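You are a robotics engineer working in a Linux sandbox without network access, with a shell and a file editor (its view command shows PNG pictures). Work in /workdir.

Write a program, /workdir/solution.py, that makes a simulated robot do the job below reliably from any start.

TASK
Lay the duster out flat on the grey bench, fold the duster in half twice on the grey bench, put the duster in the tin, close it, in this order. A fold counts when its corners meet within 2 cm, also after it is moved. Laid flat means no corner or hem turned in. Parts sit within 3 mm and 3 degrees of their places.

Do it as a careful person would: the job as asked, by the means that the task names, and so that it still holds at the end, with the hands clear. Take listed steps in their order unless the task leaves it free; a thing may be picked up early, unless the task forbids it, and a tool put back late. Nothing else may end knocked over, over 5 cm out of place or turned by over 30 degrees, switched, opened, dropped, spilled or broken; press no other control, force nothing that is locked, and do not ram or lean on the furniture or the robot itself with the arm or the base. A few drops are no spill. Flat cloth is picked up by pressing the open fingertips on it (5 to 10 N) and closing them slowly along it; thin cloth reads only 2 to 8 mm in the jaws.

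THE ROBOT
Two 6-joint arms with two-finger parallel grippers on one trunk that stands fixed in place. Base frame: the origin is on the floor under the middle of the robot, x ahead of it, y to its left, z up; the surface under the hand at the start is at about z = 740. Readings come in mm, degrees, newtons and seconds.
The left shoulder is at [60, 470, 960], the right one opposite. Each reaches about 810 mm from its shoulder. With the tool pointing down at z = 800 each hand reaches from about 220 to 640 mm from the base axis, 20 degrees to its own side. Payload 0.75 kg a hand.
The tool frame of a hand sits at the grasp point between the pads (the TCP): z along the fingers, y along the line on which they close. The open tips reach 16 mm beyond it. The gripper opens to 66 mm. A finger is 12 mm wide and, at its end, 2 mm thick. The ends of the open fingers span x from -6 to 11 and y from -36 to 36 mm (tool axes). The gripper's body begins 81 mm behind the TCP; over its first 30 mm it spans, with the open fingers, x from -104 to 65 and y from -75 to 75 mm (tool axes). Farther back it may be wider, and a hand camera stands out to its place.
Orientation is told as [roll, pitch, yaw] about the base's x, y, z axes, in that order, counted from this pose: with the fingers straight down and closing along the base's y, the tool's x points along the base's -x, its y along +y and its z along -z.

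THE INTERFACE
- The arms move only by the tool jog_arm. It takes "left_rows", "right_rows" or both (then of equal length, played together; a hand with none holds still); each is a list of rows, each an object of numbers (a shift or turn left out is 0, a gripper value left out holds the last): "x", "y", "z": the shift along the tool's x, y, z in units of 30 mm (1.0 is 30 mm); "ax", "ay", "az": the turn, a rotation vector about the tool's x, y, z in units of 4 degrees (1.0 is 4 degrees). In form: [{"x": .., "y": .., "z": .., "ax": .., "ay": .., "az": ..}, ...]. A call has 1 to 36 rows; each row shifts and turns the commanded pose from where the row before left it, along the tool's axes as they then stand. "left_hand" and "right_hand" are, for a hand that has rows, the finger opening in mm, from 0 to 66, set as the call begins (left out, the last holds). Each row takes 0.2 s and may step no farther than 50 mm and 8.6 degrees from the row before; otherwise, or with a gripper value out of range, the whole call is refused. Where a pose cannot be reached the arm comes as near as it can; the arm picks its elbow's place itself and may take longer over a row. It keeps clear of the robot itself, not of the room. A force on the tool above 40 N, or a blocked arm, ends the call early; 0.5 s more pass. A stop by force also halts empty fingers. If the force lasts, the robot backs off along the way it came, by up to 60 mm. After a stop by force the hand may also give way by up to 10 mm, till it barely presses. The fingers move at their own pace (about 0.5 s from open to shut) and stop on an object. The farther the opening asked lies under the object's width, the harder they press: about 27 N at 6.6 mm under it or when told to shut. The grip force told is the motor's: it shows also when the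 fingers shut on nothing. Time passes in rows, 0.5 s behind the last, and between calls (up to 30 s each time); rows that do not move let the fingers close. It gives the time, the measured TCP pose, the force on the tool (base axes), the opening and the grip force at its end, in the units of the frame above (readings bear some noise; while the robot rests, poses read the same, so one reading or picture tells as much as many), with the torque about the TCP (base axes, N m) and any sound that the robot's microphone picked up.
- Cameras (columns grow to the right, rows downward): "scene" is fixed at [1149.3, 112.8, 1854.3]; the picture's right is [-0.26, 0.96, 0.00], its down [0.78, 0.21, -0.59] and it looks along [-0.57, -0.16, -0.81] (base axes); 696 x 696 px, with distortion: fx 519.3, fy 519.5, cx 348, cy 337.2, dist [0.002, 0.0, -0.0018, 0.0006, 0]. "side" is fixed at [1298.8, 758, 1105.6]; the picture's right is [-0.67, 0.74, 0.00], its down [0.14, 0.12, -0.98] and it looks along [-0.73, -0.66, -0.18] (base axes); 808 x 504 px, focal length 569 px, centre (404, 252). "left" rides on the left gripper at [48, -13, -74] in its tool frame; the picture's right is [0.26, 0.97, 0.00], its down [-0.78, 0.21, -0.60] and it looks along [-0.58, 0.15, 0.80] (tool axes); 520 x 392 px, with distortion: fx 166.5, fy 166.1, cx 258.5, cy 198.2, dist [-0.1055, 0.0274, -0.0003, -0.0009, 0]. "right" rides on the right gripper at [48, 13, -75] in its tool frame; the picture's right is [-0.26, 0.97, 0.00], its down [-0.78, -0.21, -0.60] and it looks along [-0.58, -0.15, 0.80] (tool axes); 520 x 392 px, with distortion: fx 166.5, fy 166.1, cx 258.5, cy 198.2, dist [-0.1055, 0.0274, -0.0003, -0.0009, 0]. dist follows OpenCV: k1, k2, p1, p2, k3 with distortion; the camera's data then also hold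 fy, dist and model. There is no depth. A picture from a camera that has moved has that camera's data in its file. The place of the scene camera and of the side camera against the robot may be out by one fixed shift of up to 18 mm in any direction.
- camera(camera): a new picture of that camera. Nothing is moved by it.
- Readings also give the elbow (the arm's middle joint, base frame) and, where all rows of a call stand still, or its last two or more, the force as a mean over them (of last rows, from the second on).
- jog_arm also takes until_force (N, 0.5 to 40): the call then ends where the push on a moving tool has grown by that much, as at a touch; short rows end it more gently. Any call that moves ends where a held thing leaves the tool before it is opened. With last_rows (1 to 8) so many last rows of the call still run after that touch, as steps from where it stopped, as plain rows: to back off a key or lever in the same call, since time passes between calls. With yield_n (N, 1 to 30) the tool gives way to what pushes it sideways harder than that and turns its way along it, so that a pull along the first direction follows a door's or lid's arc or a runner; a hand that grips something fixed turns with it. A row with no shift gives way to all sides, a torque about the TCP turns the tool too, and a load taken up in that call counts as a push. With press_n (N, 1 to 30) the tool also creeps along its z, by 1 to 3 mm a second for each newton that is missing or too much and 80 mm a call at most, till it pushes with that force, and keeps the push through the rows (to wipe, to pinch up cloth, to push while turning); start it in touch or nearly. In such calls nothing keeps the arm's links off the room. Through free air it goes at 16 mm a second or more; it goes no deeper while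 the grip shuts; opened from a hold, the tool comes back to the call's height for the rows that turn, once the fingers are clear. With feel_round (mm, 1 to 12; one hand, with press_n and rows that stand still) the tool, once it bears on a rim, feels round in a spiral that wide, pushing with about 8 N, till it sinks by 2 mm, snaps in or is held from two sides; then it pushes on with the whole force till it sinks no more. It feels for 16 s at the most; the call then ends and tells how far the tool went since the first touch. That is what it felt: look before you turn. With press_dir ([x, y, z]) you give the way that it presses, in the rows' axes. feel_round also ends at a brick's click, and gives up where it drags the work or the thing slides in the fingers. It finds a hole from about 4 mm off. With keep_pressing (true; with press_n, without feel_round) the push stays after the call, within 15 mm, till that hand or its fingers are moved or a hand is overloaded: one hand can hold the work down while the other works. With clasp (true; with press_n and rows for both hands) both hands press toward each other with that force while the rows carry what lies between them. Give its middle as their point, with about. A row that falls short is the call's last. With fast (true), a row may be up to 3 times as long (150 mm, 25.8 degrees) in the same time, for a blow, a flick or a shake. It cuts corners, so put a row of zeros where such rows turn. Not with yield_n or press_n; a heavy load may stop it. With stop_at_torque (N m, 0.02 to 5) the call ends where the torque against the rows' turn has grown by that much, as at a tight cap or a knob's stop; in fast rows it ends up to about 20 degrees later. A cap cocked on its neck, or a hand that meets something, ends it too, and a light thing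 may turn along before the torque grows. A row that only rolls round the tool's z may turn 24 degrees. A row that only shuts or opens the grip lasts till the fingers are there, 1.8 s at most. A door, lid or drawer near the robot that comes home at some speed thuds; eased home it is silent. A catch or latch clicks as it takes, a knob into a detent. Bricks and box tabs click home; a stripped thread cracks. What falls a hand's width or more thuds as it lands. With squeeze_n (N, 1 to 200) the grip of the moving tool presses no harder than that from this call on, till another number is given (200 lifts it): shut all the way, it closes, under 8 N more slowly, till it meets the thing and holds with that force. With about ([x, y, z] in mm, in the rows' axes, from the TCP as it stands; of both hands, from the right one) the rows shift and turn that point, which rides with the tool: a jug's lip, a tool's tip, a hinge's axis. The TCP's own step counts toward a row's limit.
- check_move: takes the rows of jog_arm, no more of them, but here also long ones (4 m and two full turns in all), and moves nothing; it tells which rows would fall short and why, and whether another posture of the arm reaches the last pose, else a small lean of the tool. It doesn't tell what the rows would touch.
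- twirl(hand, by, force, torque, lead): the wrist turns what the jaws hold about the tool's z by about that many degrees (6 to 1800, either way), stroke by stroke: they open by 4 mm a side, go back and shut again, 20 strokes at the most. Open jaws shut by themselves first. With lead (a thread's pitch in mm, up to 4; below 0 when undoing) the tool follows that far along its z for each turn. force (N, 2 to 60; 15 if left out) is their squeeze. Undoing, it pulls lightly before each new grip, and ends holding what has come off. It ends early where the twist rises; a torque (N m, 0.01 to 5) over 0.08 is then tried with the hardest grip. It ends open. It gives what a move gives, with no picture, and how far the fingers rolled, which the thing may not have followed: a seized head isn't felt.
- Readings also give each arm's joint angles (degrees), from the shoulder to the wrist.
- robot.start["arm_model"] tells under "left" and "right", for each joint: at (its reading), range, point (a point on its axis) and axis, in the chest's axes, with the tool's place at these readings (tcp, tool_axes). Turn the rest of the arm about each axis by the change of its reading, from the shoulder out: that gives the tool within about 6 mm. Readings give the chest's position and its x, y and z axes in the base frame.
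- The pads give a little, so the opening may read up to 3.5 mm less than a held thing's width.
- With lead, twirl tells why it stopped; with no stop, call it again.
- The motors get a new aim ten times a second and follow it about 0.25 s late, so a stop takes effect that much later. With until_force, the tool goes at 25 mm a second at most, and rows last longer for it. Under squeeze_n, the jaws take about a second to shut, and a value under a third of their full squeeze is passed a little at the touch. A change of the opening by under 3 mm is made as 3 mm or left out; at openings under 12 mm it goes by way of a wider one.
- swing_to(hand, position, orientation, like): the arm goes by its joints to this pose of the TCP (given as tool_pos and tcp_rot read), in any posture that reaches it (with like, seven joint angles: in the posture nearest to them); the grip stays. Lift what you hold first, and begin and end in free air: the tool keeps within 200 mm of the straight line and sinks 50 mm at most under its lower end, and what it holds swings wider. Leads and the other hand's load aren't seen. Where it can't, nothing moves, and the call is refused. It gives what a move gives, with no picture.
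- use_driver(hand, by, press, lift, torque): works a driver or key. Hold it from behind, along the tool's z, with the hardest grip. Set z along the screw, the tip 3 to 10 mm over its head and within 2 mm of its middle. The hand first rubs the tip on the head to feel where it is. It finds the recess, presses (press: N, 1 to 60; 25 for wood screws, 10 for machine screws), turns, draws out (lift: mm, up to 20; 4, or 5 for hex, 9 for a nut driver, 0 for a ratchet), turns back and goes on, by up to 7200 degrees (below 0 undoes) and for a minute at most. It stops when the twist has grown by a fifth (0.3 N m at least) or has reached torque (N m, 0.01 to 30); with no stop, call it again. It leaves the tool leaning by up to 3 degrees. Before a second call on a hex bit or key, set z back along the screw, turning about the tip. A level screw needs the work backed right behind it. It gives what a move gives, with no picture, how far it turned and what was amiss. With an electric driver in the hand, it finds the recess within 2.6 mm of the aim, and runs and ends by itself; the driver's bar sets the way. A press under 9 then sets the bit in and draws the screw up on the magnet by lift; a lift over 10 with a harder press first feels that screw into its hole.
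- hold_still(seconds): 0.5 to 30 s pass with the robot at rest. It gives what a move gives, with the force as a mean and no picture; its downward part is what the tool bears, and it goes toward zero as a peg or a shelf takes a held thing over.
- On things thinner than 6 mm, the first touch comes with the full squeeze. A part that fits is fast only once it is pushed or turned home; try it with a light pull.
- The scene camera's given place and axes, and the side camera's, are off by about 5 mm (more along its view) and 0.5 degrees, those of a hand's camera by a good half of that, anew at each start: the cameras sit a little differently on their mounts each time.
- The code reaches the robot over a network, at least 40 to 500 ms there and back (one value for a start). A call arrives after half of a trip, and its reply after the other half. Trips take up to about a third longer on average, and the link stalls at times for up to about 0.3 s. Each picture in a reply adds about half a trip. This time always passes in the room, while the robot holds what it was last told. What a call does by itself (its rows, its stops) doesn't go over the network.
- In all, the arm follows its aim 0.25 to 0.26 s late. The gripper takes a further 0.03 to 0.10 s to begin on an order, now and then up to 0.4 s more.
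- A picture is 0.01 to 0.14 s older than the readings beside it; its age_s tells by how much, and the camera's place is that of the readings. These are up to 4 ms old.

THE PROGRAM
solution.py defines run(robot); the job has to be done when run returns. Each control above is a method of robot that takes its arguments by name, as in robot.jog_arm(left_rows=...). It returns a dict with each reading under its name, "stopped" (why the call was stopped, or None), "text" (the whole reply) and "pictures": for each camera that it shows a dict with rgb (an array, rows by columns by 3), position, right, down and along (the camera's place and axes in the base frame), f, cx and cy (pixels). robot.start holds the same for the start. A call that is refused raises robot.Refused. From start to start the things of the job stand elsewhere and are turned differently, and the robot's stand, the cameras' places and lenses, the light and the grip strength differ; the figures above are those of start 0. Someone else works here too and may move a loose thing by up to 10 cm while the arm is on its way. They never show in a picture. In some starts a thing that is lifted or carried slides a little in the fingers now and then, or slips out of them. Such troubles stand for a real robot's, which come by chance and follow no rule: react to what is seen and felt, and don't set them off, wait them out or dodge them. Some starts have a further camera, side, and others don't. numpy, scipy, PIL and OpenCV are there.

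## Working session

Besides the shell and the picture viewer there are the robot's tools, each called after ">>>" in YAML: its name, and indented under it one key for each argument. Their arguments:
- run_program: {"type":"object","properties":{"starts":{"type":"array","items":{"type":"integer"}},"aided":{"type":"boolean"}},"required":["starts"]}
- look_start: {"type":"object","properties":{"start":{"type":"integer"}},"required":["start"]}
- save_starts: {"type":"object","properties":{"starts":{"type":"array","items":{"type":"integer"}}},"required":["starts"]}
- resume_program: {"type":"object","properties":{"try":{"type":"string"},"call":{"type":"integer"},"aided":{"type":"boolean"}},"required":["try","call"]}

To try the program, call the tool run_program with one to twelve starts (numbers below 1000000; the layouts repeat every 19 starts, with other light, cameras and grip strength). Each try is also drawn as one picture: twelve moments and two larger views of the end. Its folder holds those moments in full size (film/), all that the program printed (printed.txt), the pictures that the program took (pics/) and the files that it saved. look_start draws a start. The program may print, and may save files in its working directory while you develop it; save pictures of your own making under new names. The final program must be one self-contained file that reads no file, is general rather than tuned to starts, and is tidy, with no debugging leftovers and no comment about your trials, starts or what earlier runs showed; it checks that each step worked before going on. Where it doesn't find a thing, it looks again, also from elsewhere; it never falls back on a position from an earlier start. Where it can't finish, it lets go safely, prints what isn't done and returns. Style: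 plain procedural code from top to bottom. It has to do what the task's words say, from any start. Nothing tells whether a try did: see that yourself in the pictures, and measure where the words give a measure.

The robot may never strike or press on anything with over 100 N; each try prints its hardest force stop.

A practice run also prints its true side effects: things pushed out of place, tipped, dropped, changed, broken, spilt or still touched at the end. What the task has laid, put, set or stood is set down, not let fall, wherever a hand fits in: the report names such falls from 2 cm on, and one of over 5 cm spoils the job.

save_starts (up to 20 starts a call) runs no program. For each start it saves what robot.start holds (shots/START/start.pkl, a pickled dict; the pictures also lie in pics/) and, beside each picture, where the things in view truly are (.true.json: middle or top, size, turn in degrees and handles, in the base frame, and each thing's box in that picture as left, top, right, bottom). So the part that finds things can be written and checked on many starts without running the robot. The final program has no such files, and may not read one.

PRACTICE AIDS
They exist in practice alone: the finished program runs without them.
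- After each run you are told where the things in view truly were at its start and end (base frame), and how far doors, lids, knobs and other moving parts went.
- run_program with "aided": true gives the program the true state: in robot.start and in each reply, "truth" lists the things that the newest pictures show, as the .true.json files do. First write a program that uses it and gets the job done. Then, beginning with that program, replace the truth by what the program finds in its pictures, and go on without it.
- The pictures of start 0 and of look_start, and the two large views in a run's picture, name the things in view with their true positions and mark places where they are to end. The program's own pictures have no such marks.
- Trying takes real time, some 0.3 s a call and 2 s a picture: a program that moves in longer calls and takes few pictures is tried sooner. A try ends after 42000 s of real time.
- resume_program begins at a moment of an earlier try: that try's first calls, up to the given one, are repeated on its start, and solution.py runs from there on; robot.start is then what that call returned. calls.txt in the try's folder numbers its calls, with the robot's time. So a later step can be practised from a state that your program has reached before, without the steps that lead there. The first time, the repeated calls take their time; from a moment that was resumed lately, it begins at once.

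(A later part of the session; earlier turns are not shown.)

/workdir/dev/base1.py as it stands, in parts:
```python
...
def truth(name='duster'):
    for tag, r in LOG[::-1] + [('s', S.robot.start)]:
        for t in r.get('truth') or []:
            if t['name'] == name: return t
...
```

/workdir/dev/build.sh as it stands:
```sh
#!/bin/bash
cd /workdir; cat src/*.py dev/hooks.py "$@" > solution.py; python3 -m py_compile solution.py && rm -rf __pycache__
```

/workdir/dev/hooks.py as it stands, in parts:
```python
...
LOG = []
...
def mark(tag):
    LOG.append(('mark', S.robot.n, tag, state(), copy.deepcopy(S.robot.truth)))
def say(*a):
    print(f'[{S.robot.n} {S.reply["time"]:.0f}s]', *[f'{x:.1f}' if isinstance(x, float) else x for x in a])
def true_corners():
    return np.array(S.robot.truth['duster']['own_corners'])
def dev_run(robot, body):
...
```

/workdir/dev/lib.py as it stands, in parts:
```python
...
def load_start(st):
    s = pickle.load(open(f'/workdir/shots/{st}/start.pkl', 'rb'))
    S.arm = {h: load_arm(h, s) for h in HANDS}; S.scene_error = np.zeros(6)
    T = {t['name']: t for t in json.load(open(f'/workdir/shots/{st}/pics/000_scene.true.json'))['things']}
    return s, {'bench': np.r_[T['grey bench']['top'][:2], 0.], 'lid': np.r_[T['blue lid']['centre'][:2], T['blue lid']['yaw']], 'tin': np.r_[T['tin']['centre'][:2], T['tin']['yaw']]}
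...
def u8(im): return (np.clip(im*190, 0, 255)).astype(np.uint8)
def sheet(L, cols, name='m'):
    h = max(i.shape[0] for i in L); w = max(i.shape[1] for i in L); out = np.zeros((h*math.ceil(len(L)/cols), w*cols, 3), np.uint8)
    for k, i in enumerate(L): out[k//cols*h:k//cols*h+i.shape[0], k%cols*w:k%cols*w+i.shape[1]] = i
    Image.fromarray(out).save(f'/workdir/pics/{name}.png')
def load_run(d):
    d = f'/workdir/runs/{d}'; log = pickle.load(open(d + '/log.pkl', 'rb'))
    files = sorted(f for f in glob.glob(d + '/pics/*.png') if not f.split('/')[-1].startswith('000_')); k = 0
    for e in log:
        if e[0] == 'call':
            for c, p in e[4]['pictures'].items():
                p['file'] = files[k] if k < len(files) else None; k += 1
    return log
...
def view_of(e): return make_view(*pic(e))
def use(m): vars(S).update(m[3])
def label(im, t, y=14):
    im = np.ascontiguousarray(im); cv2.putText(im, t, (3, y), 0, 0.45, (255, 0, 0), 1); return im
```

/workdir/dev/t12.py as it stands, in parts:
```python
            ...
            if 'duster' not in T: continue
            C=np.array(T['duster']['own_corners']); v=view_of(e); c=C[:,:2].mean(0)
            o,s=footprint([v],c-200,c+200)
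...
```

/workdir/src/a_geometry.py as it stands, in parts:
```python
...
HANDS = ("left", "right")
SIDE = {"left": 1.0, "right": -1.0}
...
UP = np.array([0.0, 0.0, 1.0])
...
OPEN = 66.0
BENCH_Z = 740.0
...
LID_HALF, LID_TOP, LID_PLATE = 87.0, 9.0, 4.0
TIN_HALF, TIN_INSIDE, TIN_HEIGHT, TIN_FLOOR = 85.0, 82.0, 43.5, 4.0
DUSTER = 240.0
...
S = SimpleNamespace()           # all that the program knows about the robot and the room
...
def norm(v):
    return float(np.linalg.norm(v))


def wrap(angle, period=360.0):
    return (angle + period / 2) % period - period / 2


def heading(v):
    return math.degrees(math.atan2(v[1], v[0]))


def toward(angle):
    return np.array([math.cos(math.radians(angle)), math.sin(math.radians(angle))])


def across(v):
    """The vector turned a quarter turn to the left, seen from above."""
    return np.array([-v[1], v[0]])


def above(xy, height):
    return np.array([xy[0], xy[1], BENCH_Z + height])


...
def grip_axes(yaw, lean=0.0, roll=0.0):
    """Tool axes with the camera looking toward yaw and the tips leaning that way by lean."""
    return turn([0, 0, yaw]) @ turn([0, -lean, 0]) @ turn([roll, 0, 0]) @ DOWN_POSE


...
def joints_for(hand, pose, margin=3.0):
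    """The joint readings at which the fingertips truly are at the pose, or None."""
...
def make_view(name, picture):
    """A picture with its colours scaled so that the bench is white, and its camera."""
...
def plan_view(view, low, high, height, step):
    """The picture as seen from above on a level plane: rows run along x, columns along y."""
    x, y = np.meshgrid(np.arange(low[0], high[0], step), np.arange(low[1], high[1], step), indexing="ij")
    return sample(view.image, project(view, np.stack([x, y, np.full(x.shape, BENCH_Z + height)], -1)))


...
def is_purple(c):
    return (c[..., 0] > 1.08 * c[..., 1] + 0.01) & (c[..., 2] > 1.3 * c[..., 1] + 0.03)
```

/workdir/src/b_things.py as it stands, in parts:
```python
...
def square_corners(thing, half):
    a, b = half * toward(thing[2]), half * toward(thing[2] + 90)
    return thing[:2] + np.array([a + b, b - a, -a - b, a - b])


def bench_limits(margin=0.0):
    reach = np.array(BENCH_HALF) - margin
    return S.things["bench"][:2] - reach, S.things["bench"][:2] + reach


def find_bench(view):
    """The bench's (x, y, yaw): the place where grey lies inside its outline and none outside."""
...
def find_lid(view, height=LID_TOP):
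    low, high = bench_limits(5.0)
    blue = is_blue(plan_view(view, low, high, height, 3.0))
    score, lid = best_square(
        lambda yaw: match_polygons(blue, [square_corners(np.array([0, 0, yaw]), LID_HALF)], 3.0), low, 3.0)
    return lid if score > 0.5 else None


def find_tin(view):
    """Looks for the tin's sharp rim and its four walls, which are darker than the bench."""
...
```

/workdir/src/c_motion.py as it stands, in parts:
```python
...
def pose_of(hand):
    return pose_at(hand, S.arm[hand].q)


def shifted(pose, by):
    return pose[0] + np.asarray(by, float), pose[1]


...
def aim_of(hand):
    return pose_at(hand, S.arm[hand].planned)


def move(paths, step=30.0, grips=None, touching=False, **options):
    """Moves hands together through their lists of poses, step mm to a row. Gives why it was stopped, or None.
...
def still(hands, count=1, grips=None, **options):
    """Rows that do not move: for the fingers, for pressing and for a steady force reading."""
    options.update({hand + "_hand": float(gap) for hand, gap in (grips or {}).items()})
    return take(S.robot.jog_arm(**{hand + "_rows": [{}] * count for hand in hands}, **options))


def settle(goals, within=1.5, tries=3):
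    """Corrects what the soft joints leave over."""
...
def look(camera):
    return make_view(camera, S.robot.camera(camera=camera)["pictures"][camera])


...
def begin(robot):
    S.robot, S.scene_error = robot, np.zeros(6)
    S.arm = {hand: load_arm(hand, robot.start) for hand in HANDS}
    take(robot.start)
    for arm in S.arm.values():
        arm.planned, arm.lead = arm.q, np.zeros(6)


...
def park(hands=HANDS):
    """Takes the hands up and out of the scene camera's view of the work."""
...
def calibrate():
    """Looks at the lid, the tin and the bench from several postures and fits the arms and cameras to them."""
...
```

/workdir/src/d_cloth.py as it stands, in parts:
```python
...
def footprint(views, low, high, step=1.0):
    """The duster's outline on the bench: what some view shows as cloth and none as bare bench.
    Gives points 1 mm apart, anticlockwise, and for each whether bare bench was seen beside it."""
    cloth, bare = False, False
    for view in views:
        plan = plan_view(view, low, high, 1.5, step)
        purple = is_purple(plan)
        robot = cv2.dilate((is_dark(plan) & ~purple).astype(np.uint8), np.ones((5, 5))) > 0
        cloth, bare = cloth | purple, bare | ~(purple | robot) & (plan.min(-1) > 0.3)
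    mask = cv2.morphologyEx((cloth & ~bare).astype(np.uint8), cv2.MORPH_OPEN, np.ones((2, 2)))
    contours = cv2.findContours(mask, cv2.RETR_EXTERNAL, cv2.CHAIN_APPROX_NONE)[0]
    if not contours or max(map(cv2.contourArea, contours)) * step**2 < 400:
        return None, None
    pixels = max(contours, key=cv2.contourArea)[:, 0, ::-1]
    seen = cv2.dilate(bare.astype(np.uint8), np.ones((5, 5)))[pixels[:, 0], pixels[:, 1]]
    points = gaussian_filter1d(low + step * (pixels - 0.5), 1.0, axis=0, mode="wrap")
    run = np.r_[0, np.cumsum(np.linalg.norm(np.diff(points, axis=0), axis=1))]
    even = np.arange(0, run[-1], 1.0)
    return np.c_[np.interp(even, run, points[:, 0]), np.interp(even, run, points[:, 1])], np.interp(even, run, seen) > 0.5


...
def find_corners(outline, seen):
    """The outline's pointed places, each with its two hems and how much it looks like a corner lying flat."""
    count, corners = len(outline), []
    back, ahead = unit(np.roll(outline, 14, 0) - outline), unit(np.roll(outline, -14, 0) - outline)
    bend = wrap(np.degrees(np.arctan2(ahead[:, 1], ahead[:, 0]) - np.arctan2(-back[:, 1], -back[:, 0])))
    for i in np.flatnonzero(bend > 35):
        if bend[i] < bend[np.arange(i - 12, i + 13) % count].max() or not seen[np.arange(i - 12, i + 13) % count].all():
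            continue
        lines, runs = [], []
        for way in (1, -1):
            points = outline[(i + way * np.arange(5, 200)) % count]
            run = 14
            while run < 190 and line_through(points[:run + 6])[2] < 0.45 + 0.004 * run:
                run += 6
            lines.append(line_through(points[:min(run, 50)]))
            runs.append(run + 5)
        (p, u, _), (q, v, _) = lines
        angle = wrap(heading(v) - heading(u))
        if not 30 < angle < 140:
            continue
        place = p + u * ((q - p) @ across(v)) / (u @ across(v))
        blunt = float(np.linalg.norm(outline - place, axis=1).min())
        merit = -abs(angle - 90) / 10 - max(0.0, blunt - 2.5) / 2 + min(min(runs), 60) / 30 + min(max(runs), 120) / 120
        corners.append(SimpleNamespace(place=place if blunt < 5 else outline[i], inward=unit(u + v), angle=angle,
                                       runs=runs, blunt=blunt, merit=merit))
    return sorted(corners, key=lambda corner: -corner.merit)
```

```bash
cd /workdir; python3 - <<'E'
d=open('src/d_cloth.py').read()
d=d.replace("""        purple = is_purple(plan)
        robot""","""        purple = cv2.morphologyEx(is_purple(plan).astype(np.uint8), cv2.MORPH_CLOSE, np.ones((7, 7))) > 0
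        robot""")
d=d.replace("runs=runs, blunt=blunt, merit=merit))","runs=runs, index=i, merit=merit))")
open('src/d_cloth.py','w').write(d)
E
cat > src/e_grips.py <<'E'


# ---------------------------------------------------------------- room for the hands, and pinching cloth

HAND_BALLS = np.array([(0, 0, -50, 36), (0, 45, -112, 36), (0, -45, -112, 36), (-76, 0, -125, 36), (-36, 0, -115, 32),
                       (40, 0, -95, 26), (0, 0, -165, 45), (0, 0, -215, 45)], float)   # tool axes from the tips, radius
DECK_X, DECK_Z = 186.0, 836.0           # the front and the top of the robot's own deck
SPAN = 56.0                             # the opening at which cloth is pinched
HOLDS = 1.2                             # the least opening that tells of cloth in the jaws


def balls(pose):
    return pose[0] + HAND_BALLS[:, :3] @ pose[1].T


def hand_gap(a, b):
    """The room between two hands at these poses."""
    radii = HAND_BALLS[:, 3]
    return float((np.linalg.norm(balls(a)[:, None] - balls(b)[None], axis=2) - radii[:, None] - radii[None]).min())


def outside_square(thing, half, points):
    """How far points lie outside a square, seen from above."""
    offsets = np.asarray(points, float)[..., :2] - thing[:2]
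    over = np.abs(np.stack([offsets @ toward(thing[2]), offsets @ toward(thing[2] + 90)], -1)) - half
    return np.linalg.norm(np.maximum(over, 0), axis=-1)


def has_room(hand, pose, things=("lid", "tin")):
    """Whether the arm reaches the pose with the hand clear of the deck, the bench and the things."""
    centres, radii = balls(pose), HAND_BALLS[:, 3]
    room = [np.hypot(np.maximum(centres[:, 0] - DECK_X, 0), np.maximum(centres[:, 2] - DECK_Z, 0)) - radii,
            (centres[:, 2] - BENCH_Z - 10 - radii)[1:]]
    tips = pose[0] + np.outer([-33.0, 0.0, 33.0], pose[1][:, 1])
    centres, radii = np.vstack([centres, tips]), np.r_[radii, 6.0, 6.0, 6.0]
    for name, half, top in (("tin", TIN_HALF, TIN_HEIGHT), ("lid", LID_HALF, LID_TOP), ("lid", 15.0, 35.0)):
        if name in things:
            over = np.maximum(centres[:, 2] - BENCH_Z - top, 0)
            room.append(np.hypot(outside_square(S.things[name], half, centres), over) - radii - 6)
    return min(map(min, room)) > 0 and joints_for(hand, pose, 6.0) is not None


def yaw_for(hand, yaw):
    """The same yaw, counted so that the wrist can turn between any two of them."""
    return wrap(yaw + 45 * SIDE[hand]) - 45 * SIDE[hand]


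def pinch_choices(hand, xy, closing):
    """The ways in which a hand can pinch at xy, its fingers closing along that heading: (cost, yaw, lean)."""
    choices = []
    for yaw in (yaw_for(hand, closing + 90), yaw_for(hand, closing - 90)):
        for lean in (0.0, 12.0, -12.0, 24.0, -24.0, 34.0):
            pose = above(xy, 0.0), grip_axes(yaw, lean)
            if has_room(hand, pose) and has_room(hand, shifted(pose, 110 * UP)):
                choices.append((abs(lean) / 40 + abs(yaw + 45 * SIDE[hand]) / 200, yaw, lean))
    return choices


def outer_finger(corner):
    return corner.place + corner.inward * 11.0 / math.sin(math.radians(corner.angle / 2))


def press_options(hand, force):
    return dict(press_n=force, press_dir=[float(v) for v in aim_of(hand)[1].T @ -UP])


def pinch(hand, pose, span=SPAN):
    """Presses the open fingertips on the cloth and closes them along it. Tells whether they hold some."""
    low = shifted(pose, 9 * UP)
    if move({hand: [shifted(pose, 45 * UP), low]}, 20.0, {hand: span}):
        return False
    settle({hand: low}, 2.0, 2)
    move({hand: shifted(pose, 2 * UP)}, 3.0, touching=True)
    still([hand], 6, **press_options(hand, 7.0))
    still([hand], 3, {hand: 9.0}, **press_options(hand, 7.0))
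    still([hand], 2, {hand: 0.0})
    move({hand: shifted(pose, 22 * UP)}, 8.0)
    return holds(hand)


def holds(hand):
    return S.arm[hand].gap > HOLDS


def let_go(hands, away=None):
    """Opens the fingers just over the bench and draws them off the cloth."""
    still(hands, 2, {hand: OPEN for hand in hands})
    move({hand: [shifted(aim_of(hand), np.r_[(away or {}).get(hand, (0, 0)), 40]),
                 shifted(aim_of(hand), np.r_[(away or {}).get(hand, (0, 0)), 100])] for hand in hands}, 15.0)


def see_corner(hand, corner):
    """The corner as the hand's own camera shows it, or None where it is not there."""
    outline, seen = footprint([look(hand)], corner.place - 130, corner.place + 130)
    if outline is None:
        return None
    near = [other for other in find_corners(outline, seen) if norm(other.place - corner.place) < 22]
    if near:
        return min(near, key=lambda other: norm(other.place - corner.place) - 3 * other.merit)
    return corner if np.linalg.norm(outline - corner.place, axis=1).min() < 15 else None


def pinch_corner(hand, corner, closing, yaw, lean):
    """Goes over a corner, looks at it again and pinches it. Tells whether the hand holds it."""
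    axes, reach = grip_axes(yaw, lean), toward(closing) * SPAN / 2
    move({hand: (above(outer_finger(corner) + reach, 110.0), axes)}, 38.0, {hand: OPEN})
    corner = see_corner(hand, corner)
    if corner is None:
        return False
    pose = above(outer_finger(corner) + reach, 0.0), axes
    return has_room(hand, pose) and pinch(hand, pose)
E
cat > src/f_flatten.py <<'E'


# ---------------------------------------------------------------- laying the duster flat

def see_duster():
    """Parks the hands and gives the duster's outline and where bare bench shows beside it."""
    park()
    S.scene = look("scene")
    return footprint([S.scene], *bench_limits())


def work_middle():
    """The middle of the place where the duster is spread: within both hands' reach, between the tin and the lid."""
    right = square_corners(S.things["tin"], TIN_HALF)[:, 1].max()
    left = square_corners(S.things["lid"], LID_HALF)[:, 1].min()
    spare = max(0.0, (left - right - DUSTER) / 2 - 50)
    return np.array([420.0, np.clip(0.0, (left + right) / 2 - spare, (left + right) / 2 + spare)])


def hold_choices(hand, corner, way, body):
    """Ways to pinch a corner whose hem runs to the other hand (way 1: anticlockwise), such that the hand
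    can then turn the cloth's body toward the heading body."""
    side_hem, choices = heading(corner.inward) + way * min(corner.angle, 100.0) / 2, []
    swing = wrap(body - side_hem)
    for skew in (0.0, 22.0, 45.0):
        closing = side_hem - way * skew
        xy = outer_finger(corner) + toward(closing) * SPAN / 2
        for cost, yaw, lean in pinch_choices(hand, xy, closing):
            if -165 < SIDE[hand] * (yaw + swing) < 100:
                choices.append(SimpleNamespace(cost=cost + skew / 50 + abs(swing) / 150, corner=corner, closing=closing,
                                               yaw=yaw, lean=lean, swing=swing, pose=(above(xy, 0), grip_axes(yaw, lean))))
    return sorted(choices, key=lambda choice: choice.cost)


def choose_pair(outline, seen):
    """The two corners most likely to share a hem that both hands can pinch: (body's heading, a hold for each hand)."""
    corners, best = find_corners(outline, seen)[:6], (np.inf, None)
    for first in corners:
        for second in corners:
            apart, hem = norm(second.place - first.place), (second.index - first.index) % len(outline)
            if not 90 < apart < DUSTER + 12 or hem > len(outline) / 2:
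                continue
            cost = max(0.0, hem - DUSTER - 25) / 50 - first.merit - second.merit - apart / hem * apart / DUSTER
            for hands, body in ((HANDS, 0.0), (HANDS[::-1], 180.0)):
                slant = abs(wrap(heading(across(second.place - first.place)) - body))
                if slant > 115 or cost + slant / 90 >= best[0]:
                    continue
                for a in hold_choices(hands[0], first, 1, body):
                    for b in hold_choices(hands[1], second, -1, body):
                        total = cost + slant / 90 + a.cost + b.cost
                        if total < best[0] and min(hand_gap(shifted(a.pose, da * UP), shifted(b.pose, db * UP))
                                                   for da, db in ((0, 0), (20, 60), (60, 20), (20, 110), (110, 20))) > 12:
                            best = total, (body, dict(zip(hands, (a, b))))
    return best[1]


def spread_poses(x, y, apart, height, yaws):
    """Poses of both hands, so far apart along y, leaning inward as far as reach and room ask for."""
    for lean in (14.0, 22.0, 30.0, 38.0):
        poses = {hand: (above((x, y + SIDE[hand] * apart / 2), height),
                        grip_axes(yaws[hand], lean * math.copysign(1, math.cos(math.radians(yaws[hand] + 70 * SIDE[hand])))))
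                 for hand in HANDS}
        if all(has_room(hand, poses[hand], ()) for hand in HANDS) and hand_gap(*poses.values()) > 10:
            return poses
    return None
E
cat > dev/e2.py <<'E'
def stretch_x(limit):
    base, R = None, []
    for k in range(26):
        st = move({hand: shifted(aim_of(hand), [0, SIDE[hand] * 4.0, 0]) for hand in HANDS}, 2.0, touching=True)
        apart = pose_of('left')[0][1] - pose_of('right')[0][1]; lag = aim_of('left')[0][1] - aim_of('right')[0][1] - apart
        pull = (S.arm['right'].force[1] - S.arm['left'].force[1]) / 2
        R.append((apart, lag, pull, S.arm['left'].gap, S.arm['right'].gap)); 
        if st or not all(map(holds, HANDS)) or apart > 300: break
        if k >= 3 and pull - np.median([r[2] for r in R[1:-1]]) > limit: break
    LOG.append(('stretch', S.robot.n, np.array(R)))
    return apart, np.array(R)
def body(robot):
    begin(robot); calibrate(); mark('cal')
    for rnd in range(3):
        outline, seen = see_duster(); mark('see')
        box = cv2.minAreaRect(outline.astype(np.float32))
        say('SEE', robot.truth['duster']['lies_open'], np.array(box[1]), round(cv2.contourArea(outline.astype(np.float32)) / 240**2, 2))
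        if robot.truth['duster']['lies_open'] > 0.985: break
        pair = choose_pair(outline, seen)
        if pair is None: say('no pair'); break
        body_, hold = pair; C = true_corners(); ok = True
        for hand in sorted(HANDS, key=lambda h: hold[h].corner.merit):
            h = hold[hand]; d = np.linalg.norm(C[:, :2] - h.corner.place, axis=1)
            for tries in range(2):
                ok = pinch_corner(hand, h.corner, h.closing, h.yaw, h.lean)
                say(hand[0], f'c{d.argmin()}/{d.min():.0f} y{h.yaw:.0f} l{h.lean:.0f} sw{h.swing:.0f}', S.arm[hand].gap, S.reply[hand + '_grip_force'])
                if ok: break
            if not ok: break
        if not ok: let_go(HANDS); continue
        mid = work_middle(); way = toward(body_)[0]; yaws = {h: hold[h].yaw + hold[h].swing for h in HANDS}
        apart = norm((pose_of('left')[0] - pose_of('right')[0])[:2]); x0 = mid[0] + way * 115
        hang = None
        for ap in np.arange(apart, 200, 10.0).tolist() + [apart]:
            hang = hang or spread_poses(x0, mid[1], ap, 225.0, yaws)
        if hang is None: say('no hang', yaws, apart); let_go(HANDS); continue
        move({h: [shifted(aim_of(h), 90 * UP), hang[h]] for h in HANDS}, 20.0)
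        apart, R = stretch_x(12 if rnd == 0 else 7); look('side'); look('scene')
        say('taut', R[0, :3], R[-3:, :3].ravel(), R[-1, 3:])
        apart -= 8
        path = [spread_poses(x, mid[1], apart, z, yaws) for x, z in ((x0, 225), (x0 - way * 20, 180), (mid[0] - way * 45, 35), (mid[0] - way * 90, 15), (mid[0] - way * 90, 4))]
        if None in path: say('no path', [p is None for p in path]); path = [p for p in path if p]
        move({h: [p[h] for p in path] for h in HANDS}, 14.0); look('side')
        let_go(HANDS)
    see_duster(); say('END', robot.truth['duster']['lies_open']); 
def run(robot): dev_run(robot, body)
E
dev/build.sh dev/e2.py
cat > dev/t13.py <<'E'
exec(open('dev/lib.py').read())
for st in range(19):
    s,T=load_start(st); v=make_view('scene',s['pictures']['scene']); S.things={'bench':find_bench(v)}; S.things.update(lid=find_lid(v),tin=find_tin(v))
    t=time.process_time(); p=choose_pair(*footprint([v],*bench_limits())); t=time.process_time()-t
    gap=square_corners(T['lid'],87)[:,1].min()-square_corners(T['tin'],85)[:,1].max()
    print(st,round(t,1),'gap',round(gap),work_middle(),p and (p[0],[(h[0],c.corner.place.round(),round(c.corner.merit,1),round(c.yaw),c.lean,round(c.swing)) for h,c in p[1].items()]))
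E
python3 dev/t13.py | sed 's/np.float64//g; s/array//g'
```

```text
0 1.8 gap 406 [420. -67.] (180.0, [('r', ([ 560., -105.]), 0.6, -38, 0.0, -52), ('l', ([550., -12.]), 2.4, -76, 34.0, 8)])
1 13.0 gap 409 [420.   38.3] (0.0, [('l', ([309., 157.]), 0.4, -82, 12.0, -8), ('r', ([344., -76.]), -0.2, 83, 0.0, 7)])
2 3.0 gap 313 [420.  -34.2] (180.0, [('r', ([476., -20.]), 2.0, -15, 0.0, -75), ('l', ([336., 108.]), 0.4, -51, 0.0, -39)])
3 2.7 gap 293 [420.   23.2] (180.0, [('r', ([470., -68.]), -0.3, 130, 0.0, -40), ('l', ([497.,  43.]), 2.7, 73, -12.0, 17)])
4 4.8 gap 339 [420. -69.] (180.0, [('r', ([ 420., -180.]), 0.4, 113, 0.0, -23), ('l', ([450., -65.]), 1.2, -105, 34.0, 15)])
5 3.3 gap 498 [420.   0.] (180.0, [('r', ([ 504., -100.]), 2.2, 96, 0.0, -6), ('l', ([505.,  78.]), -1.8, 36, 0.0, 54)])
6 5.5 gap 353 [420.  -65.7] (180.0, [('r', ([ 427., -117.]), 1.1, -56, -12.0, -34), ('l', ([418.,  -1.]), 2.3, 85, 0.0, 5)])
7 5.3 gap 336 [420.  -38.1] (180.0, [('r', ([465., -79.]), 1.7, -47, 0.0, -43), ('l', ([302.,  82.]), 1.6, -31, 0.0, -59)])
8 5.9 gap 326 [420.  -16.7] (180.0, [('r', ([ 421., -134.]), 0.4, 49, 24.0, 41), ('l', ([504.,  -8.]), 1.7, -99, 34.0, 31)])
9 1.1 gap 389 [420.  -81.3] (180.0, [('r', ([512., -32.]), 1.6, 2, 12.0, -92), ('l', ([340.,  36.]), 0.7, -49, 12.0, -41)])
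10 1.4 gap 429 [420.   0.] (180.0, [('r', ([ 486., -145.]), 0.5, 68, 24.0, 22), ('l', ([533., -15.]), 1.9, -86, 34.0, 18)])
11 2.5 gap 350 [420.  27.] (180.0, [('r', ([487., -26.]), 0.5, -46, 0.0, -44), ('l', ([469., 115.]), 0.3, 102, 0.0, -12)])
12 2.4 gap 406 [ 420.  -128.4] (180.0, [('r', ([ 468., -126.]), 2.5, -16, 0.0, -74), ('l', ([331.,   3.]), 1.1, -50, 0.0, -40)])
13 5.1 gap 402 [420.   0.] (180.0, [('r', ([ 339., -119.]), 0.0, -66, 0.0, -24), ('l', ([385.,   6.]), 2.4, 66, 0.0, 24)])
14 4.7 gap 389 [420.  -78.2] (0.0, [('l', ([349.,   7.]), 0.0, -65, 0.0, -25), ('r', ([ 470., -193.]), 1.8, -62, 0.0, -28)])
15 8.3 gap 327 [420.  -19.6] (180.0, [('r', ([448., -24.]), -0.3, -11, 0.0, -79), ('l', ([315., 102.]), 1.6, -53, 0.0, -37)])
16 3.1 gap 315 [420.  -71.9] (180.0, [('r', ([481., -49.]), 2.4, -14, 0.0, -76), ('l', ([344.,  72.]), 1.1, -47, 0.0, -43)])
17 2.0 gap 389 [420.   0.] (180.0, [('r', ([499., -75.]), 1.2, -58, 0.0, -32), ('l', ([500.,  62.]), 0.9, 87, 0.0, 3)])
18 11.4 gap 320 [ 420.  -128.2] (0.0, [('l', ([301., -21.]), 0.0, -54, 0.0, -36), ('r', ([ 456., -210.]), 1.6, -55, 0.0, -35)])
```

>>> run_program:
  starts: [2,3,6,7,8,11,13,17]
  aided: true

```text
start 2: the program ran to its end; ended at 129 s after 73 calls; force stops 0; side effects: none; picture: runs/006_start2/film.png
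truly, at the start (base frame, mm): duster middle [359.0, -28.0, 753.0], its own corners [[325.0, 112.0, 746.0], [345.0, 1.0, 741.0], [438.0, -127.0, 741.0], [462.0, -15.0, 742.0]], 43% lying open; grey bench top [480.0, 10.0, 740.0], turned -90.0 degrees; box top [409.0, -307.0, 744.0], turned 125.0 degrees; tin middle [409.0, -307.0, 762.0], turned 125.0 degrees; blue lid middle [428.0, 247.0, 757.0], turned -46.0 degrees
truly, at the end (base frame, mm): duster middle [434.0, -130.0, 753.0], its own corners [[367.0, -153.0, 741.0], [334.0, -118.0, 741.0], [425.0, -190.0, 794.0], [462.0, -156.0, 746.0]], 32% lying open; grey bench top [480.0, 10.0, 740.0], turned -90.0 degrees; box top [409.0, -307.0, 744.0], turned 125.0 degrees; tin middle [409.0, -307.0, 762.0], turned 125.0 degrees; blue lid middle [428.0, 247.0, 757.0], turned -46.0 degrees
[20 31s] SEE 0.4 [159.7 251.7] 0.5
[30 54s] l c0/10 y-52 l0 sw-38 1.5 11.4
[39 72s] r c3/10 y-14 l0 sw-76 0.0 0.2
[49 91s] r c3/10 y-14 l0 sw-76 2.4 19.4
[65 111s] taut [197.1   3.1   5.2] [243.8  36.4  16.9 247.1  41.   18.8 296.8   0.   -0.9] [0.  2.4]
[71 126s] SEE 0.3 [165.5 144.7] 0.3
[71 126s] no pair
[73 128s] END 0.3
wall 780

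start 3: the program ran to its end; ended at 143 s after 88 calls; force stops 0; side effects: none; picture: runs/006_start3/film.png
truly, at the start (base frame, mm): duster middle [409.0, 22.0, 753.0], its own corners [[375.0, 162.0, 746.0], [395.0, 51.0, 741.0], [488.0, -77.0, 741.0], [512.0, 35.0, 742.0]], 43% lying open; grey bench top [530.0, 60.0, 740.0], turned -90.0 degrees; box top [430.0, -221.0, 744.0], turned 4.0 degrees; tin middle [430.0, -221.0, 762.0], turned 4.0 degrees; blue lid middle [444.0, 279.0, 757.0], turned 154.0 degrees
truly, at the end (base frame, mm): duster middle [440.0, -15.0, 746.0], its own corners [[382.0, 92.0, 741.0], [338.0, -107.0, 741.0], [565.0, -109.0, 741.0], [467.0, 98.0, 741.0]], 66% lying open; grey bench top [530.0, 60.0, 740.0], turned -90.0 degrees; box top [430.0, -221.0, 744.0], turned 4.0 degrees; tin middle [430.0, -221.0, 762.0], turned 4.0 degrees; blue lid middle [444.0, 279.0, 757.0], turned 154.0 degrees
[20 28s] SEE 0.4 [146.3 249.2] 0.5
[30 44s] r c2/52 y30 l12 sw38 1.9 20.4
[40 59s] l c3/15 y73 l-24 sw17 1.9 22.1
[54 74s] taut [108.2   2.1   4.5] [141.7  32.6  16.6 143.2  39.1  19.3 143.9  46.4  22.8] [1.9 1.9]
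[60 89s] SEE 0.7 [220.3 208. ] 0.6
[70 114s] r c1/20 y-70 l0 sw2 2.1 14.1
[79 127s] l c0/25 y-98 l12 sw8 1.9 20.3
[79 127s] no hang {'left': -90.00000000000001, 'right': -68.0} 172.8
[83 135s] SEE 0.7 [218.6 219.9] 0.6
[85 140s] r c2/104 y-9 l0 sw-81 66.0 0.0
[87 142s] r c2/104 y-9 l0 sw-81 66.0 0.1
n
    body(spy)
    ~~~~^^^^^
  File "solution.py", line 910, in body
    if not ok: let_go(HANDS); continue
               ~~~~~~^^^^^^^
  File "solution.py", line 749, in let_go
    move({hand: [shifted(aim_of(hand), np.r_[(away or {}).get(hand, (0, 0)), 40]),
    ~~~~^^^^^^^^^^^^^^^^^^^^^^^^^^^^^^^^^^^^^^^^^^^^^^^^^^^^^^^^^^^^^^^^^^^^^^^^^^
                 shifted(aim_of(hand), np.r_[(away or {}).get(hand, (0, 0)), 100])] for hand in hands}, 15.0)
                 ^^^^^^^^^^^^^^^^^^^^^^^^^^^^^^^^^^^^^^^^^^^^^^^^^^^^^^^^^^^^^^^^^^^^^^^^^^^^^^^^^^^^^^^^^^^^
  File "solution.py", line 521, in move
    rows = {hand: plan_rows(hand, poses[hand]) for hand in paths}
                  ~~~~~~~~~^^^^^^^^^^^^^^^^^^^
  File "solution.py", line 498, in plan_rows
    raise Trouble(f"the {hand} hand cannot reach {np.round(pose[0])}")
<run_path>.Trouble: the right hand cannot reach [484. -69. 899.]

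wall 798

start 6: the program ran to its end; ended at 173 s after 93 calls; force stops 0; side effects: none; picture: runs/006_start6/film.png
truly, at the start (base frame, mm): duster middle [318.0, -52.0, 757.0], its own corners [[219.0, 23.0, 763.0], [317.0, -34.0, 741.0], [417.0, -150.0, 741.0], [406.0, -26.0, 741.0]], 33% lying open; grey bench top [530.0, -40.0, 740.0], turned -90.0 degrees; box top [470.0, -388.0, 744.0], turned -26.0 degrees; tin middle [470.0, -388.0, 762.0], turned -26.0 degrees; blue lid middle [432.0, 176.0, 757.0], turned -83.0 degrees
truly, at the end (base frame, mm): duster middle [315.0, 36.0, 757.0], its own corners [[325.0, 108.0, 741.0], [308.0, 48.0, 741.0], [352.0, -25.0, 754.0], [354.0, 81.0, 741.0]], 26% lying open; grey bench top [530.0, -40.0, 740.0], turned -90.0 degrees; box top [470.0, -388.0, 744.0], turned -26.0 degrees; tin middle [470.0, -388.0, 762.0], turned -26.0 degrees; blue lid middle [432.0, 176.0, 757.0], turned -83.0 degrees
[20 30s] SEE 0.3 [140.6 247.3] 0.4
[29 52s] r c2/8 y-58 l0 sw-32 1.7 8.4
[38 72s] l c3/9 y84 l-12 sw6 2.0 16.9
[58 94s] taut [139.5   2.1   5.2] [222.   31.6  14.9 226.6  35.   16.1 251.3  18.4   4. ] [2. 0.]
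[64 104s] SEE 0.3 [163.1 137.7] 0.3
[66 109s] r c2/90 y55 l0 sw35 65.9 0.1
[68 110s] r c2/90 y55 l0 sw35 65.9 0.1
[72 116s] SEE 0.3 [163.9 139. ] 0.3
[80 148s] r c2/74 y-76 l-24 sw-14 2.8 13.3
[89 165s] l c1/77 y-72 l0 sw-18 2.1 14.5
[89 165s] no hang {'left': -90.0, 'right': -90.0} 133.9
[93 173s] END 0.3
wall 1014

start 7: the program ran to its end; ended at 164 s after 94 calls; force stops 0; side effects: none; picture: runs/006_start7/film.png
truly, at the start (base frame, mm): duster middle [361.0, -36.0, 752.0], its own corners [[300.0, 99.0, 741.0], [356.0, -4.0, 741.0], [433.0, -153.0, 741.0], [464.0, -67.0, 741.0]], 42% lying open; grey bench top [480.0, 10.0, 740.0], turned -90.0 degrees; box top [400.0, -286.0, 744.0], turned 97.0 degrees; tin middle [400.0, -286.0, 762.0], turned 97.0 degrees; blue lid middle [297.0, 244.0, 757.0], turned 171.0 degrees
truly, at the end (base frame, mm): duster middle [459.0, -46.0, 744.0], its own corners [[518.0, 111.0, 741.0], [405.0, -30.0, 741.0], [423.0, -198.0, 741.0], [403.0, -69.0, 741.0]], 50% lying open; grey bench top [480.0, 10.0, 740.0], turned -90.0 degrees; box top [389.0, -291.0, 744.0], turned 100.0 degrees; tin middle [389.0, -291.0, 762.0], turned 100.0 degrees; blue lid middle [297.0, 244.0, 757.0], turned 171.0 degrees
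[20 31s] SEE 0.4 [115.7 267.8] 0.4
[29 47s] l c0/3 y-31 l0 sw-59 1.5 23.8
[39 67s] r c3/2 y-46 l0 sw-44 0.0 0.1
[48 84s] r c3/2 y-46 l0 sw-44 3.0 11.4
[66 105s] taut [204.3   0.3   3.6] [273.8  26.9  13.8 276.4  32.3  15.8 303.9  12.7   8.3] [1.5 1.9]
[72 121s] SEE 0.6 [306.4 152.6] 0.5
[81 142s] r c1/23 y35 l24 sw55 2.2 9.8
[91 161s] l c0/4 y8 l12 sw37 0.0 0.0
[93 162s] l c0/4 y8 l12 sw37 65.9 0.1
un
    body(spy)
    ~~~~^^^^^
  File "solution.py", line 910, in body
    if not ok: let_go(HANDS); continue
               ~~~~~~^^^^^^^
  File "solution.py", line 749, in let_go
    move({hand: [shifted(aim_of(hand), np.r_[(away or {}).get(hand, (0, 0)), 40]),
    ~~~~^^^^^^^^^^^^^^^^^^^^^^^^^^^^^^^^^^^^^^^^^^^^^^^^^^^^^^^^^^^^^^^^^^^^^^^^^^
                 shifted(aim_of(hand), np.r_[(away or {}).get(hand, (0, 0)), 100])] for hand in hands}, 15.0)
                 ^^^^^^^^^^^^^^^^^^^^^^^^^^^^^^^^^^^^^^^^^^^^^^^^^^^^^^^^^^^^^^^^^^^^^^^^^^^^^^^^^^^^^^^^^^^^
  File "solution.py", line 521, in move
    rows = {hand: plan_rows(hand, poses[hand]) for hand in paths}
                  ~~~~~~~~~^^^^^^^^^^^^^^^^^^^
  File "solution.py", line 498, in plan_rows
    raise Trouble(f"the {hand} hand cannot reach {np.round(pose[0])}")
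<run_path>.Trouble: the left hand cannot reach [513.  77. 947.]

wall 1183

start 8: the program ran to its end; ended at 138 s after 86 calls; force stops 0; side effects: none; picture: runs/006_start8/film.png
truly, at the start (base frame, mm): duster middle [382.0, -6.0, 754.0], its own corners [[311.0, 94.0, 778.0], [377.0, 20.0, 741.0], [446.0, -96.0, 743.0], [494.0, -4.0, 741.0]], 41% lying open; grey bench top [530.0, 10.0, 740.0], turned -90.0 degrees; box top [366.0, -282.0, 744.0], turned 105.0 degrees; tin middle [366.0, -282.0, 762.0], turned 105.0 degrees; blue lid middle [415.0, 270.0, 757.0], turned 126.0 degrees
truly, at the end (base frame, mm): duster middle [426.0, -93.0, 751.0], its own corners [[346.0, -78.0, 741.0], [375.0, -176.0, 741.0], [482.0, -92.0, 741.0], [446.0, -105.0, 741.0]], 34% lying open; grey bench top [530.0, 10.0, 740.0], turned -90.0 degrees; box top [366.0, -282.0, 744.0], turned 105.0 degrees; tin middle [366.0, -282.0, 762.0], turned 105.0 degrees; blue lid middle [415.0, 270.0, 757.0], turned 126.0 degrees
[20 30s] SEE 0.4 [148.4 207.8] 0.4
[30 50s] r c2/58 y48 l24 sw42 2.8 32.8
[40 64s] l c3/12 y-100 l34 sw32 0.0 25.8
[49 80s] l c3/12 y-100 l34 sw32 1.9 9.0
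[64 98s] taut [124.2  -0.2   4.7] [161.6  34.5  18.6 164.7  39.4  21.1 216.9   0.   -0.3] [0.  2.8]
[70 111s] SEE 0.3 [202.8 132.9] 0.3
[72 116s] r c1/10 y-35 l-12 sw-33 65.7 0.1
[74 118s] r c1/10 y-35 l-12 sw-33 65.7 0.1
[78 124s] SEE 0.3 [202.7 132.6] 0.3
[80 130s] r c1/10 y-34 l-12 sw-34 65.7 0.2
[82 131s] r c1/10 y-34 l-12 sw-34 65.7 0.1
[86 137s] END 0.3
wall 778

start 11: the program ran to its end; ended at 132 s after 73 calls; force stops 0; side effects: none; picture: runs/006_start11/film.png
truly, at the start (base frame, mm): duster middle [369.0, 59.0, 755.0], its own corners [[266.0, 112.0, 746.0], [358.0, 67.0, 741.0], [473.0, -27.0, 741.0], [452.0, 119.0, 741.0]], 38% lying open; grey bench top [530.0, 60.0, 740.0], turned -90.0 degrees; box top [408.0, -233.0, 744.0], turned -91.0 degrees; tin middle [408.0, -233.0, 762.0], turned -91.0 degrees; blue lid middle [515.0, 325.0, 757.0], turned 143.0 degrees
truly, at the end (base frame, mm): duster middle [384.0, 150.0, 757.0], its own corners [[394.0, 168.0, 741.0], [293.0, 181.0, 741.0], [314.0, 169.0, 742.0], [449.0, 151.0, 740.0]], 29% lying open; grey bench top [530.0, 60.0, 740.0], turned -90.0 degrees; box top [408.0, -233.0, 744.0], turned -91.0 degrees; tin middle [408.0, -233.0, 762.0], turned -91.0 degrees; blue lid middle [515.0, 325.0, 757.0], turned 143.0 degrees
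[20 32s] SEE 0.4 [163.7 239.2] 0.4
[30 60s] l c3/8 y102 l0 sw-12 0.0 0.0
[39 73s] l c3/8 y102 l0 sw-12 1.8 18.8
[49 92s] r c2/9 y-43 l0 sw-47 2.1 6.7
[65 111s] taut [158.1   0.8   4.2] [219.4  19.5   9.7 224.8  22.1  11.1 253.7   0.    0.2] [1.8 0.3]
[71 128s] SEE 0.3 [193.5 122.3] 0.2
[71 128s] no pair
[73 131s] END 0.3
wall 725

start 13: the program ran to its end; ended at 226 s after 139 calls; force stops 0; side effects: none; picture: runs/006_start13/film.png
truly, at the start (base frame, mm): duster middle [273.0, -1.0, 755.0], its own corners [[196.0, 92.0, 754.0], [280.0, 30.0, 741.0], [334.0, -120.0, 741.0], [377.0, 8.0, 741.0]], 39% lying open; grey bench top [480.0, 10.0, 740.0], turned -90.0 degrees; box top [281.0, -322.0, 744.0], turned -177.0 degrees; tin middle [281.0, -322.0, 762.0], turned -177.0 degrees; blue lid middle [282.0, 264.0, 757.0], turned -85.0 degrees
truly, at the end (base frame, mm): duster middle [406.0, 42.0, 744.0], its own corners [[292.0, -86.0, 752.0], [533.0, -59.0, 741.0], [486.0, 179.0, 745.0], [307.0, 112.0, 741.0]], 85% lying open; grey bench top [480.0, 10.0, 740.0], turned -90.0 degrees; box top [281.0, -322.0, 744.0], turned -177.0 degrees; tin middle [281.0, -322.0, 762.0], turned -177.0 degrees; blue lid middle [282.0, 264.0, 757.0], turned -85.0 degrees; etch cell leaflet middle [689.0, 260.0, 508.0], turned -90.0 degrees
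[20 30s] SEE 0.4 [159.8 237.4] 0.4
[28 48s] r c2/11 y-65 l0 sw-25 1.6 26.9
[37 68s] l c3/9 y66 l0 sw24 0.0 7.0
[46 79s] l c3/9 y66 l0 sw24 1.6 15.4
[65 100s] taut [149.1   2.1   4.8] [216.5  38.7  16.7 219.4  43.8  17.8 269.6   0.    0.1] [0.  1.6]
[71 116s] SEE 0.4 [127.1 250.7] 0.4
[81 133s] l c3/35 y-96 l34 sw6 2.2 26.6
[89 150s] r c0/4 y25 l12 sw65 0.0 0.1
[98 162s] r c0/4 y25 l12 sw65 1.6 26.5
[118 185s] taut [154.5   5.5   6. ] [184.1  87.9  17.1 184.7  95.3  17.6 185.6 102.4  20.1] [2.2 1.6]
[124 199s] SEE 0.8 [240.6 240.4] 0.8
[134 220s] l c2/13 y-87 l12 sw-3 2.2 11.8
[136 223s] r c1/10 y92 l0 sw-2 66.0 0.1
[138 224s] r c1/10 y92 l0 sw-2 66.0 0.2
n
    body(spy)
    ~~~~^^^^^
  File "solution.py", line 910, in body
    if not ok: let_go(HANDS); continue
               ~~~~~~^^^^^^^
  File "solution.py", line 749, in let_go
    move({hand: [shifted(aim_of(hand), np.r_[(away or {}).get(hand, (0, 0)), 40]),
    ~~~~^^^^^^^^^^^^^^^^^^^^^^^^^^^^^^^^^^^^^^^^^^^^^^^^^^^^^^^^^^^^^^^^^^^^^^^^^^
                 shifted(aim_of(hand), np.r_[(away or {}).get(hand, (0, 0)), 100])] for hand in hands}, 15.0)
                 ^^^^^^^^^^^^^^^^^^^^^^^^^^^^^^^^^^^^^^^^^^^^^^^^^^^^^^^^^^^^^^^^^^^^^^^^^^^^^^^^^^^^^^^^^^^^
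  File "solution.py", line 521, in move
    rows = {hand: plan_rows(hand, poses[hand]) for hand in paths}
                  ~~~~~~~~~^^^^^^^^^^^^^^^^^^^
  File "solution.py", line 498, in plan_rows
    raise Trouble(f"the {hand} hand cannot reach {np.round(pose[0])}")
<run_path>.Trouble: the right hand cannot reach [469. -72. 948.]

wall 1493

start 17: the program ran to its end; ended at 226 s after 134 calls; force stops 0; side effects: none; picture: runs/006_start17/film.png
truly, at the start (base frame, mm): duster middle [425.0, 25.0, 755.0], its own corners [[331.0, 84.0, 743.0], [420.0, 42.0, 741.0], [519.0, -79.0, 741.0], [515.0, 62.0, 741.0]], 35% lying open; grey bench top [580.0, 60.0, 740.0], turned -90.0 degrees; box top [430.0, -285.0, 744.0], turned 156.0 degrees; tin middle [430.0, -285.0, 762.0], turned 156.0 degrees; blue lid middle [524.0, 327.0, 757.0], turned -71.0 degrees
truly, at the end (base frame, mm): duster middle [367.0, 131.0, 754.0], its own corners [[510.0, 177.0, 741.0], [359.0, 168.0, 741.0], [308.0, 34.0, 741.0], [364.0, 202.0, 781.0]], 32% lying open; grey bench top [580.0, 60.0, 740.0], turned -90.0 degrees; box top [430.0, -285.0, 744.0], turned 156.0 degrees; tin middle [430.0, -285.0, 762.0], turned 156.0 degrees; blue lid middle [524.0, 327.0, 757.0], turned -71.0 degrees
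[20 27s] SEE 0.3 [158.1 223. ] 0.4
[29 44s] r c2/8 y-58 l0 sw-32 1.6 20.8
[39 63s] l c3/9 y-95 l24 sw5 2.2 6.8
[59 85s] taut [151.3   3.7   4.8] [248.9  18.1   9.8 251.3  23.6  11.2 277.4   0.    0.2] [0.  1.6]
[65 100s] SEE 0.3 [167.4 196.6] 0.3
[74 120s] r c2/2 y75 l12 sw15 2.8 6.4
[83 133s] l c3/43 y-109 l34 sw41 1.7 11.1
[103 154s] taut [149.    3.9   4.3] [251.1  13.8   7.7 260.9  12.    7.2 278.1   0.    0.9] [1.7 0. ]
[109 167s] SEE 0.4 [264.9 147.3] 0.3
[118 197s] l c3/38 y82 l-12 sw8 3.6 21.0
[128 216s] r c2/4 y2 l12 sw-70 0.0 0.1
[130 217s] r c2/4 y2 l12 sw-70 66.0 0.1
[134 226s] END 0.3
wall 1518
```

```bash
cd /workdir; cat > dev/t14.py <<'E'
exec(open('dev/lib.py').read())
for st in (2,3,6,11,13,17):
    log=load_run(f'006_start{st}')
    for e in log:
        if e[0]=='stretch':
            R=e[2]; print(st,' '.join(f'{a:.0f}:{p:.0f}' for a,l,p,g,h in R))
L=[]
for st in (3,13,7,17):
    log=load_run(f'006_start{st}')
    for e in log:
        if e[0]=='mark' and e[2] in('see','end'):
            use(e); c=[x for x in log if x[0]=='call' and x[1]<=e[1] and 'scene' in x[4]['pictures']][-1]; v=view_of(c); lo=np.array([200,-230.])
            im=label(u8(plan_view(v,lo,lo+[440,480],1.5,1.25)),f'{st} {e[1]}')
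            for k,p in enumerate(np.array(e[4]['duster']['own_corners'])):
                q=((p[:2]-lo)[::-1]/1.25).astype(int); cv2.circle(im,tuple(map(int,q)),3,(255,0,0),1); cv2.putText(im,f'{k}:{p[2]-740:.0f}',(int(q[0])+4,int(q[1])),0,0.45,(255,255,0),1)
            L.append(im)
    L+= [L[-1]*0]*(-len(L)%4)
sheet(L,4)
E
python3 dev/t14.py; ls runs/006_start13/pics/*side.png runs/006_start3/pics/*side.png
```

```text
2 197:5 205:5 213:5 219:6 223:7 227:8 232:10 236:11 239:13 241:15 244:17 247:19 297:-1
3 108:5 116:5 123:5 128:6 131:7 134:10 138:11 140:14 142:17 143:19 144:23
6 140:5 147:5 154:5 163:5 171:5 179:5 187:5 196:4 202:4 206:6 210:8 212:9 216:11 218:14 222:15 227:16 251:4
11 158:4 165:5 171:5 176:6 181:7 186:8 190:10 194:11 201:12 217:10 219:10 225:11 254:0
13 149:5 157:4 165:4 171:5 178:5 183:6 187:7 191:9 194:10 198:12 208:11 211:13 214:14 217:17 219:18 270:0
13 154:6 163:6 167:6 169:7 171:8 172:8 173:9 175:10 177:11 178:13 180:13 182:14 182:15 183:16 184:17 185:18 186:20
17 151:5 161:4 169:4 177:4 185:4 191:4 198:4 204:5 210:6 214:7 218:9 221:11 227:12 234:12 249:10 251:11 277:0
17 149:4 159:5 168:5 174:4 183:4 191:4 198:5 205:4 212:5 219:5 224:6 231:6 238:7 246:6 251:8 261:7 278:1
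runs/006_start13/pics/000_side.png
runs/006_start13/pics/079_side.png
runs/006_start13/pics/083_side.png
runs/006_start13/pics/142_side.png
runs/006_start13/pics/145_side.png
runs/006_start3/pics/000_side.png
runs/006_start3/pics/063_side.png
runs/006_start3/pics/068_side.png
```

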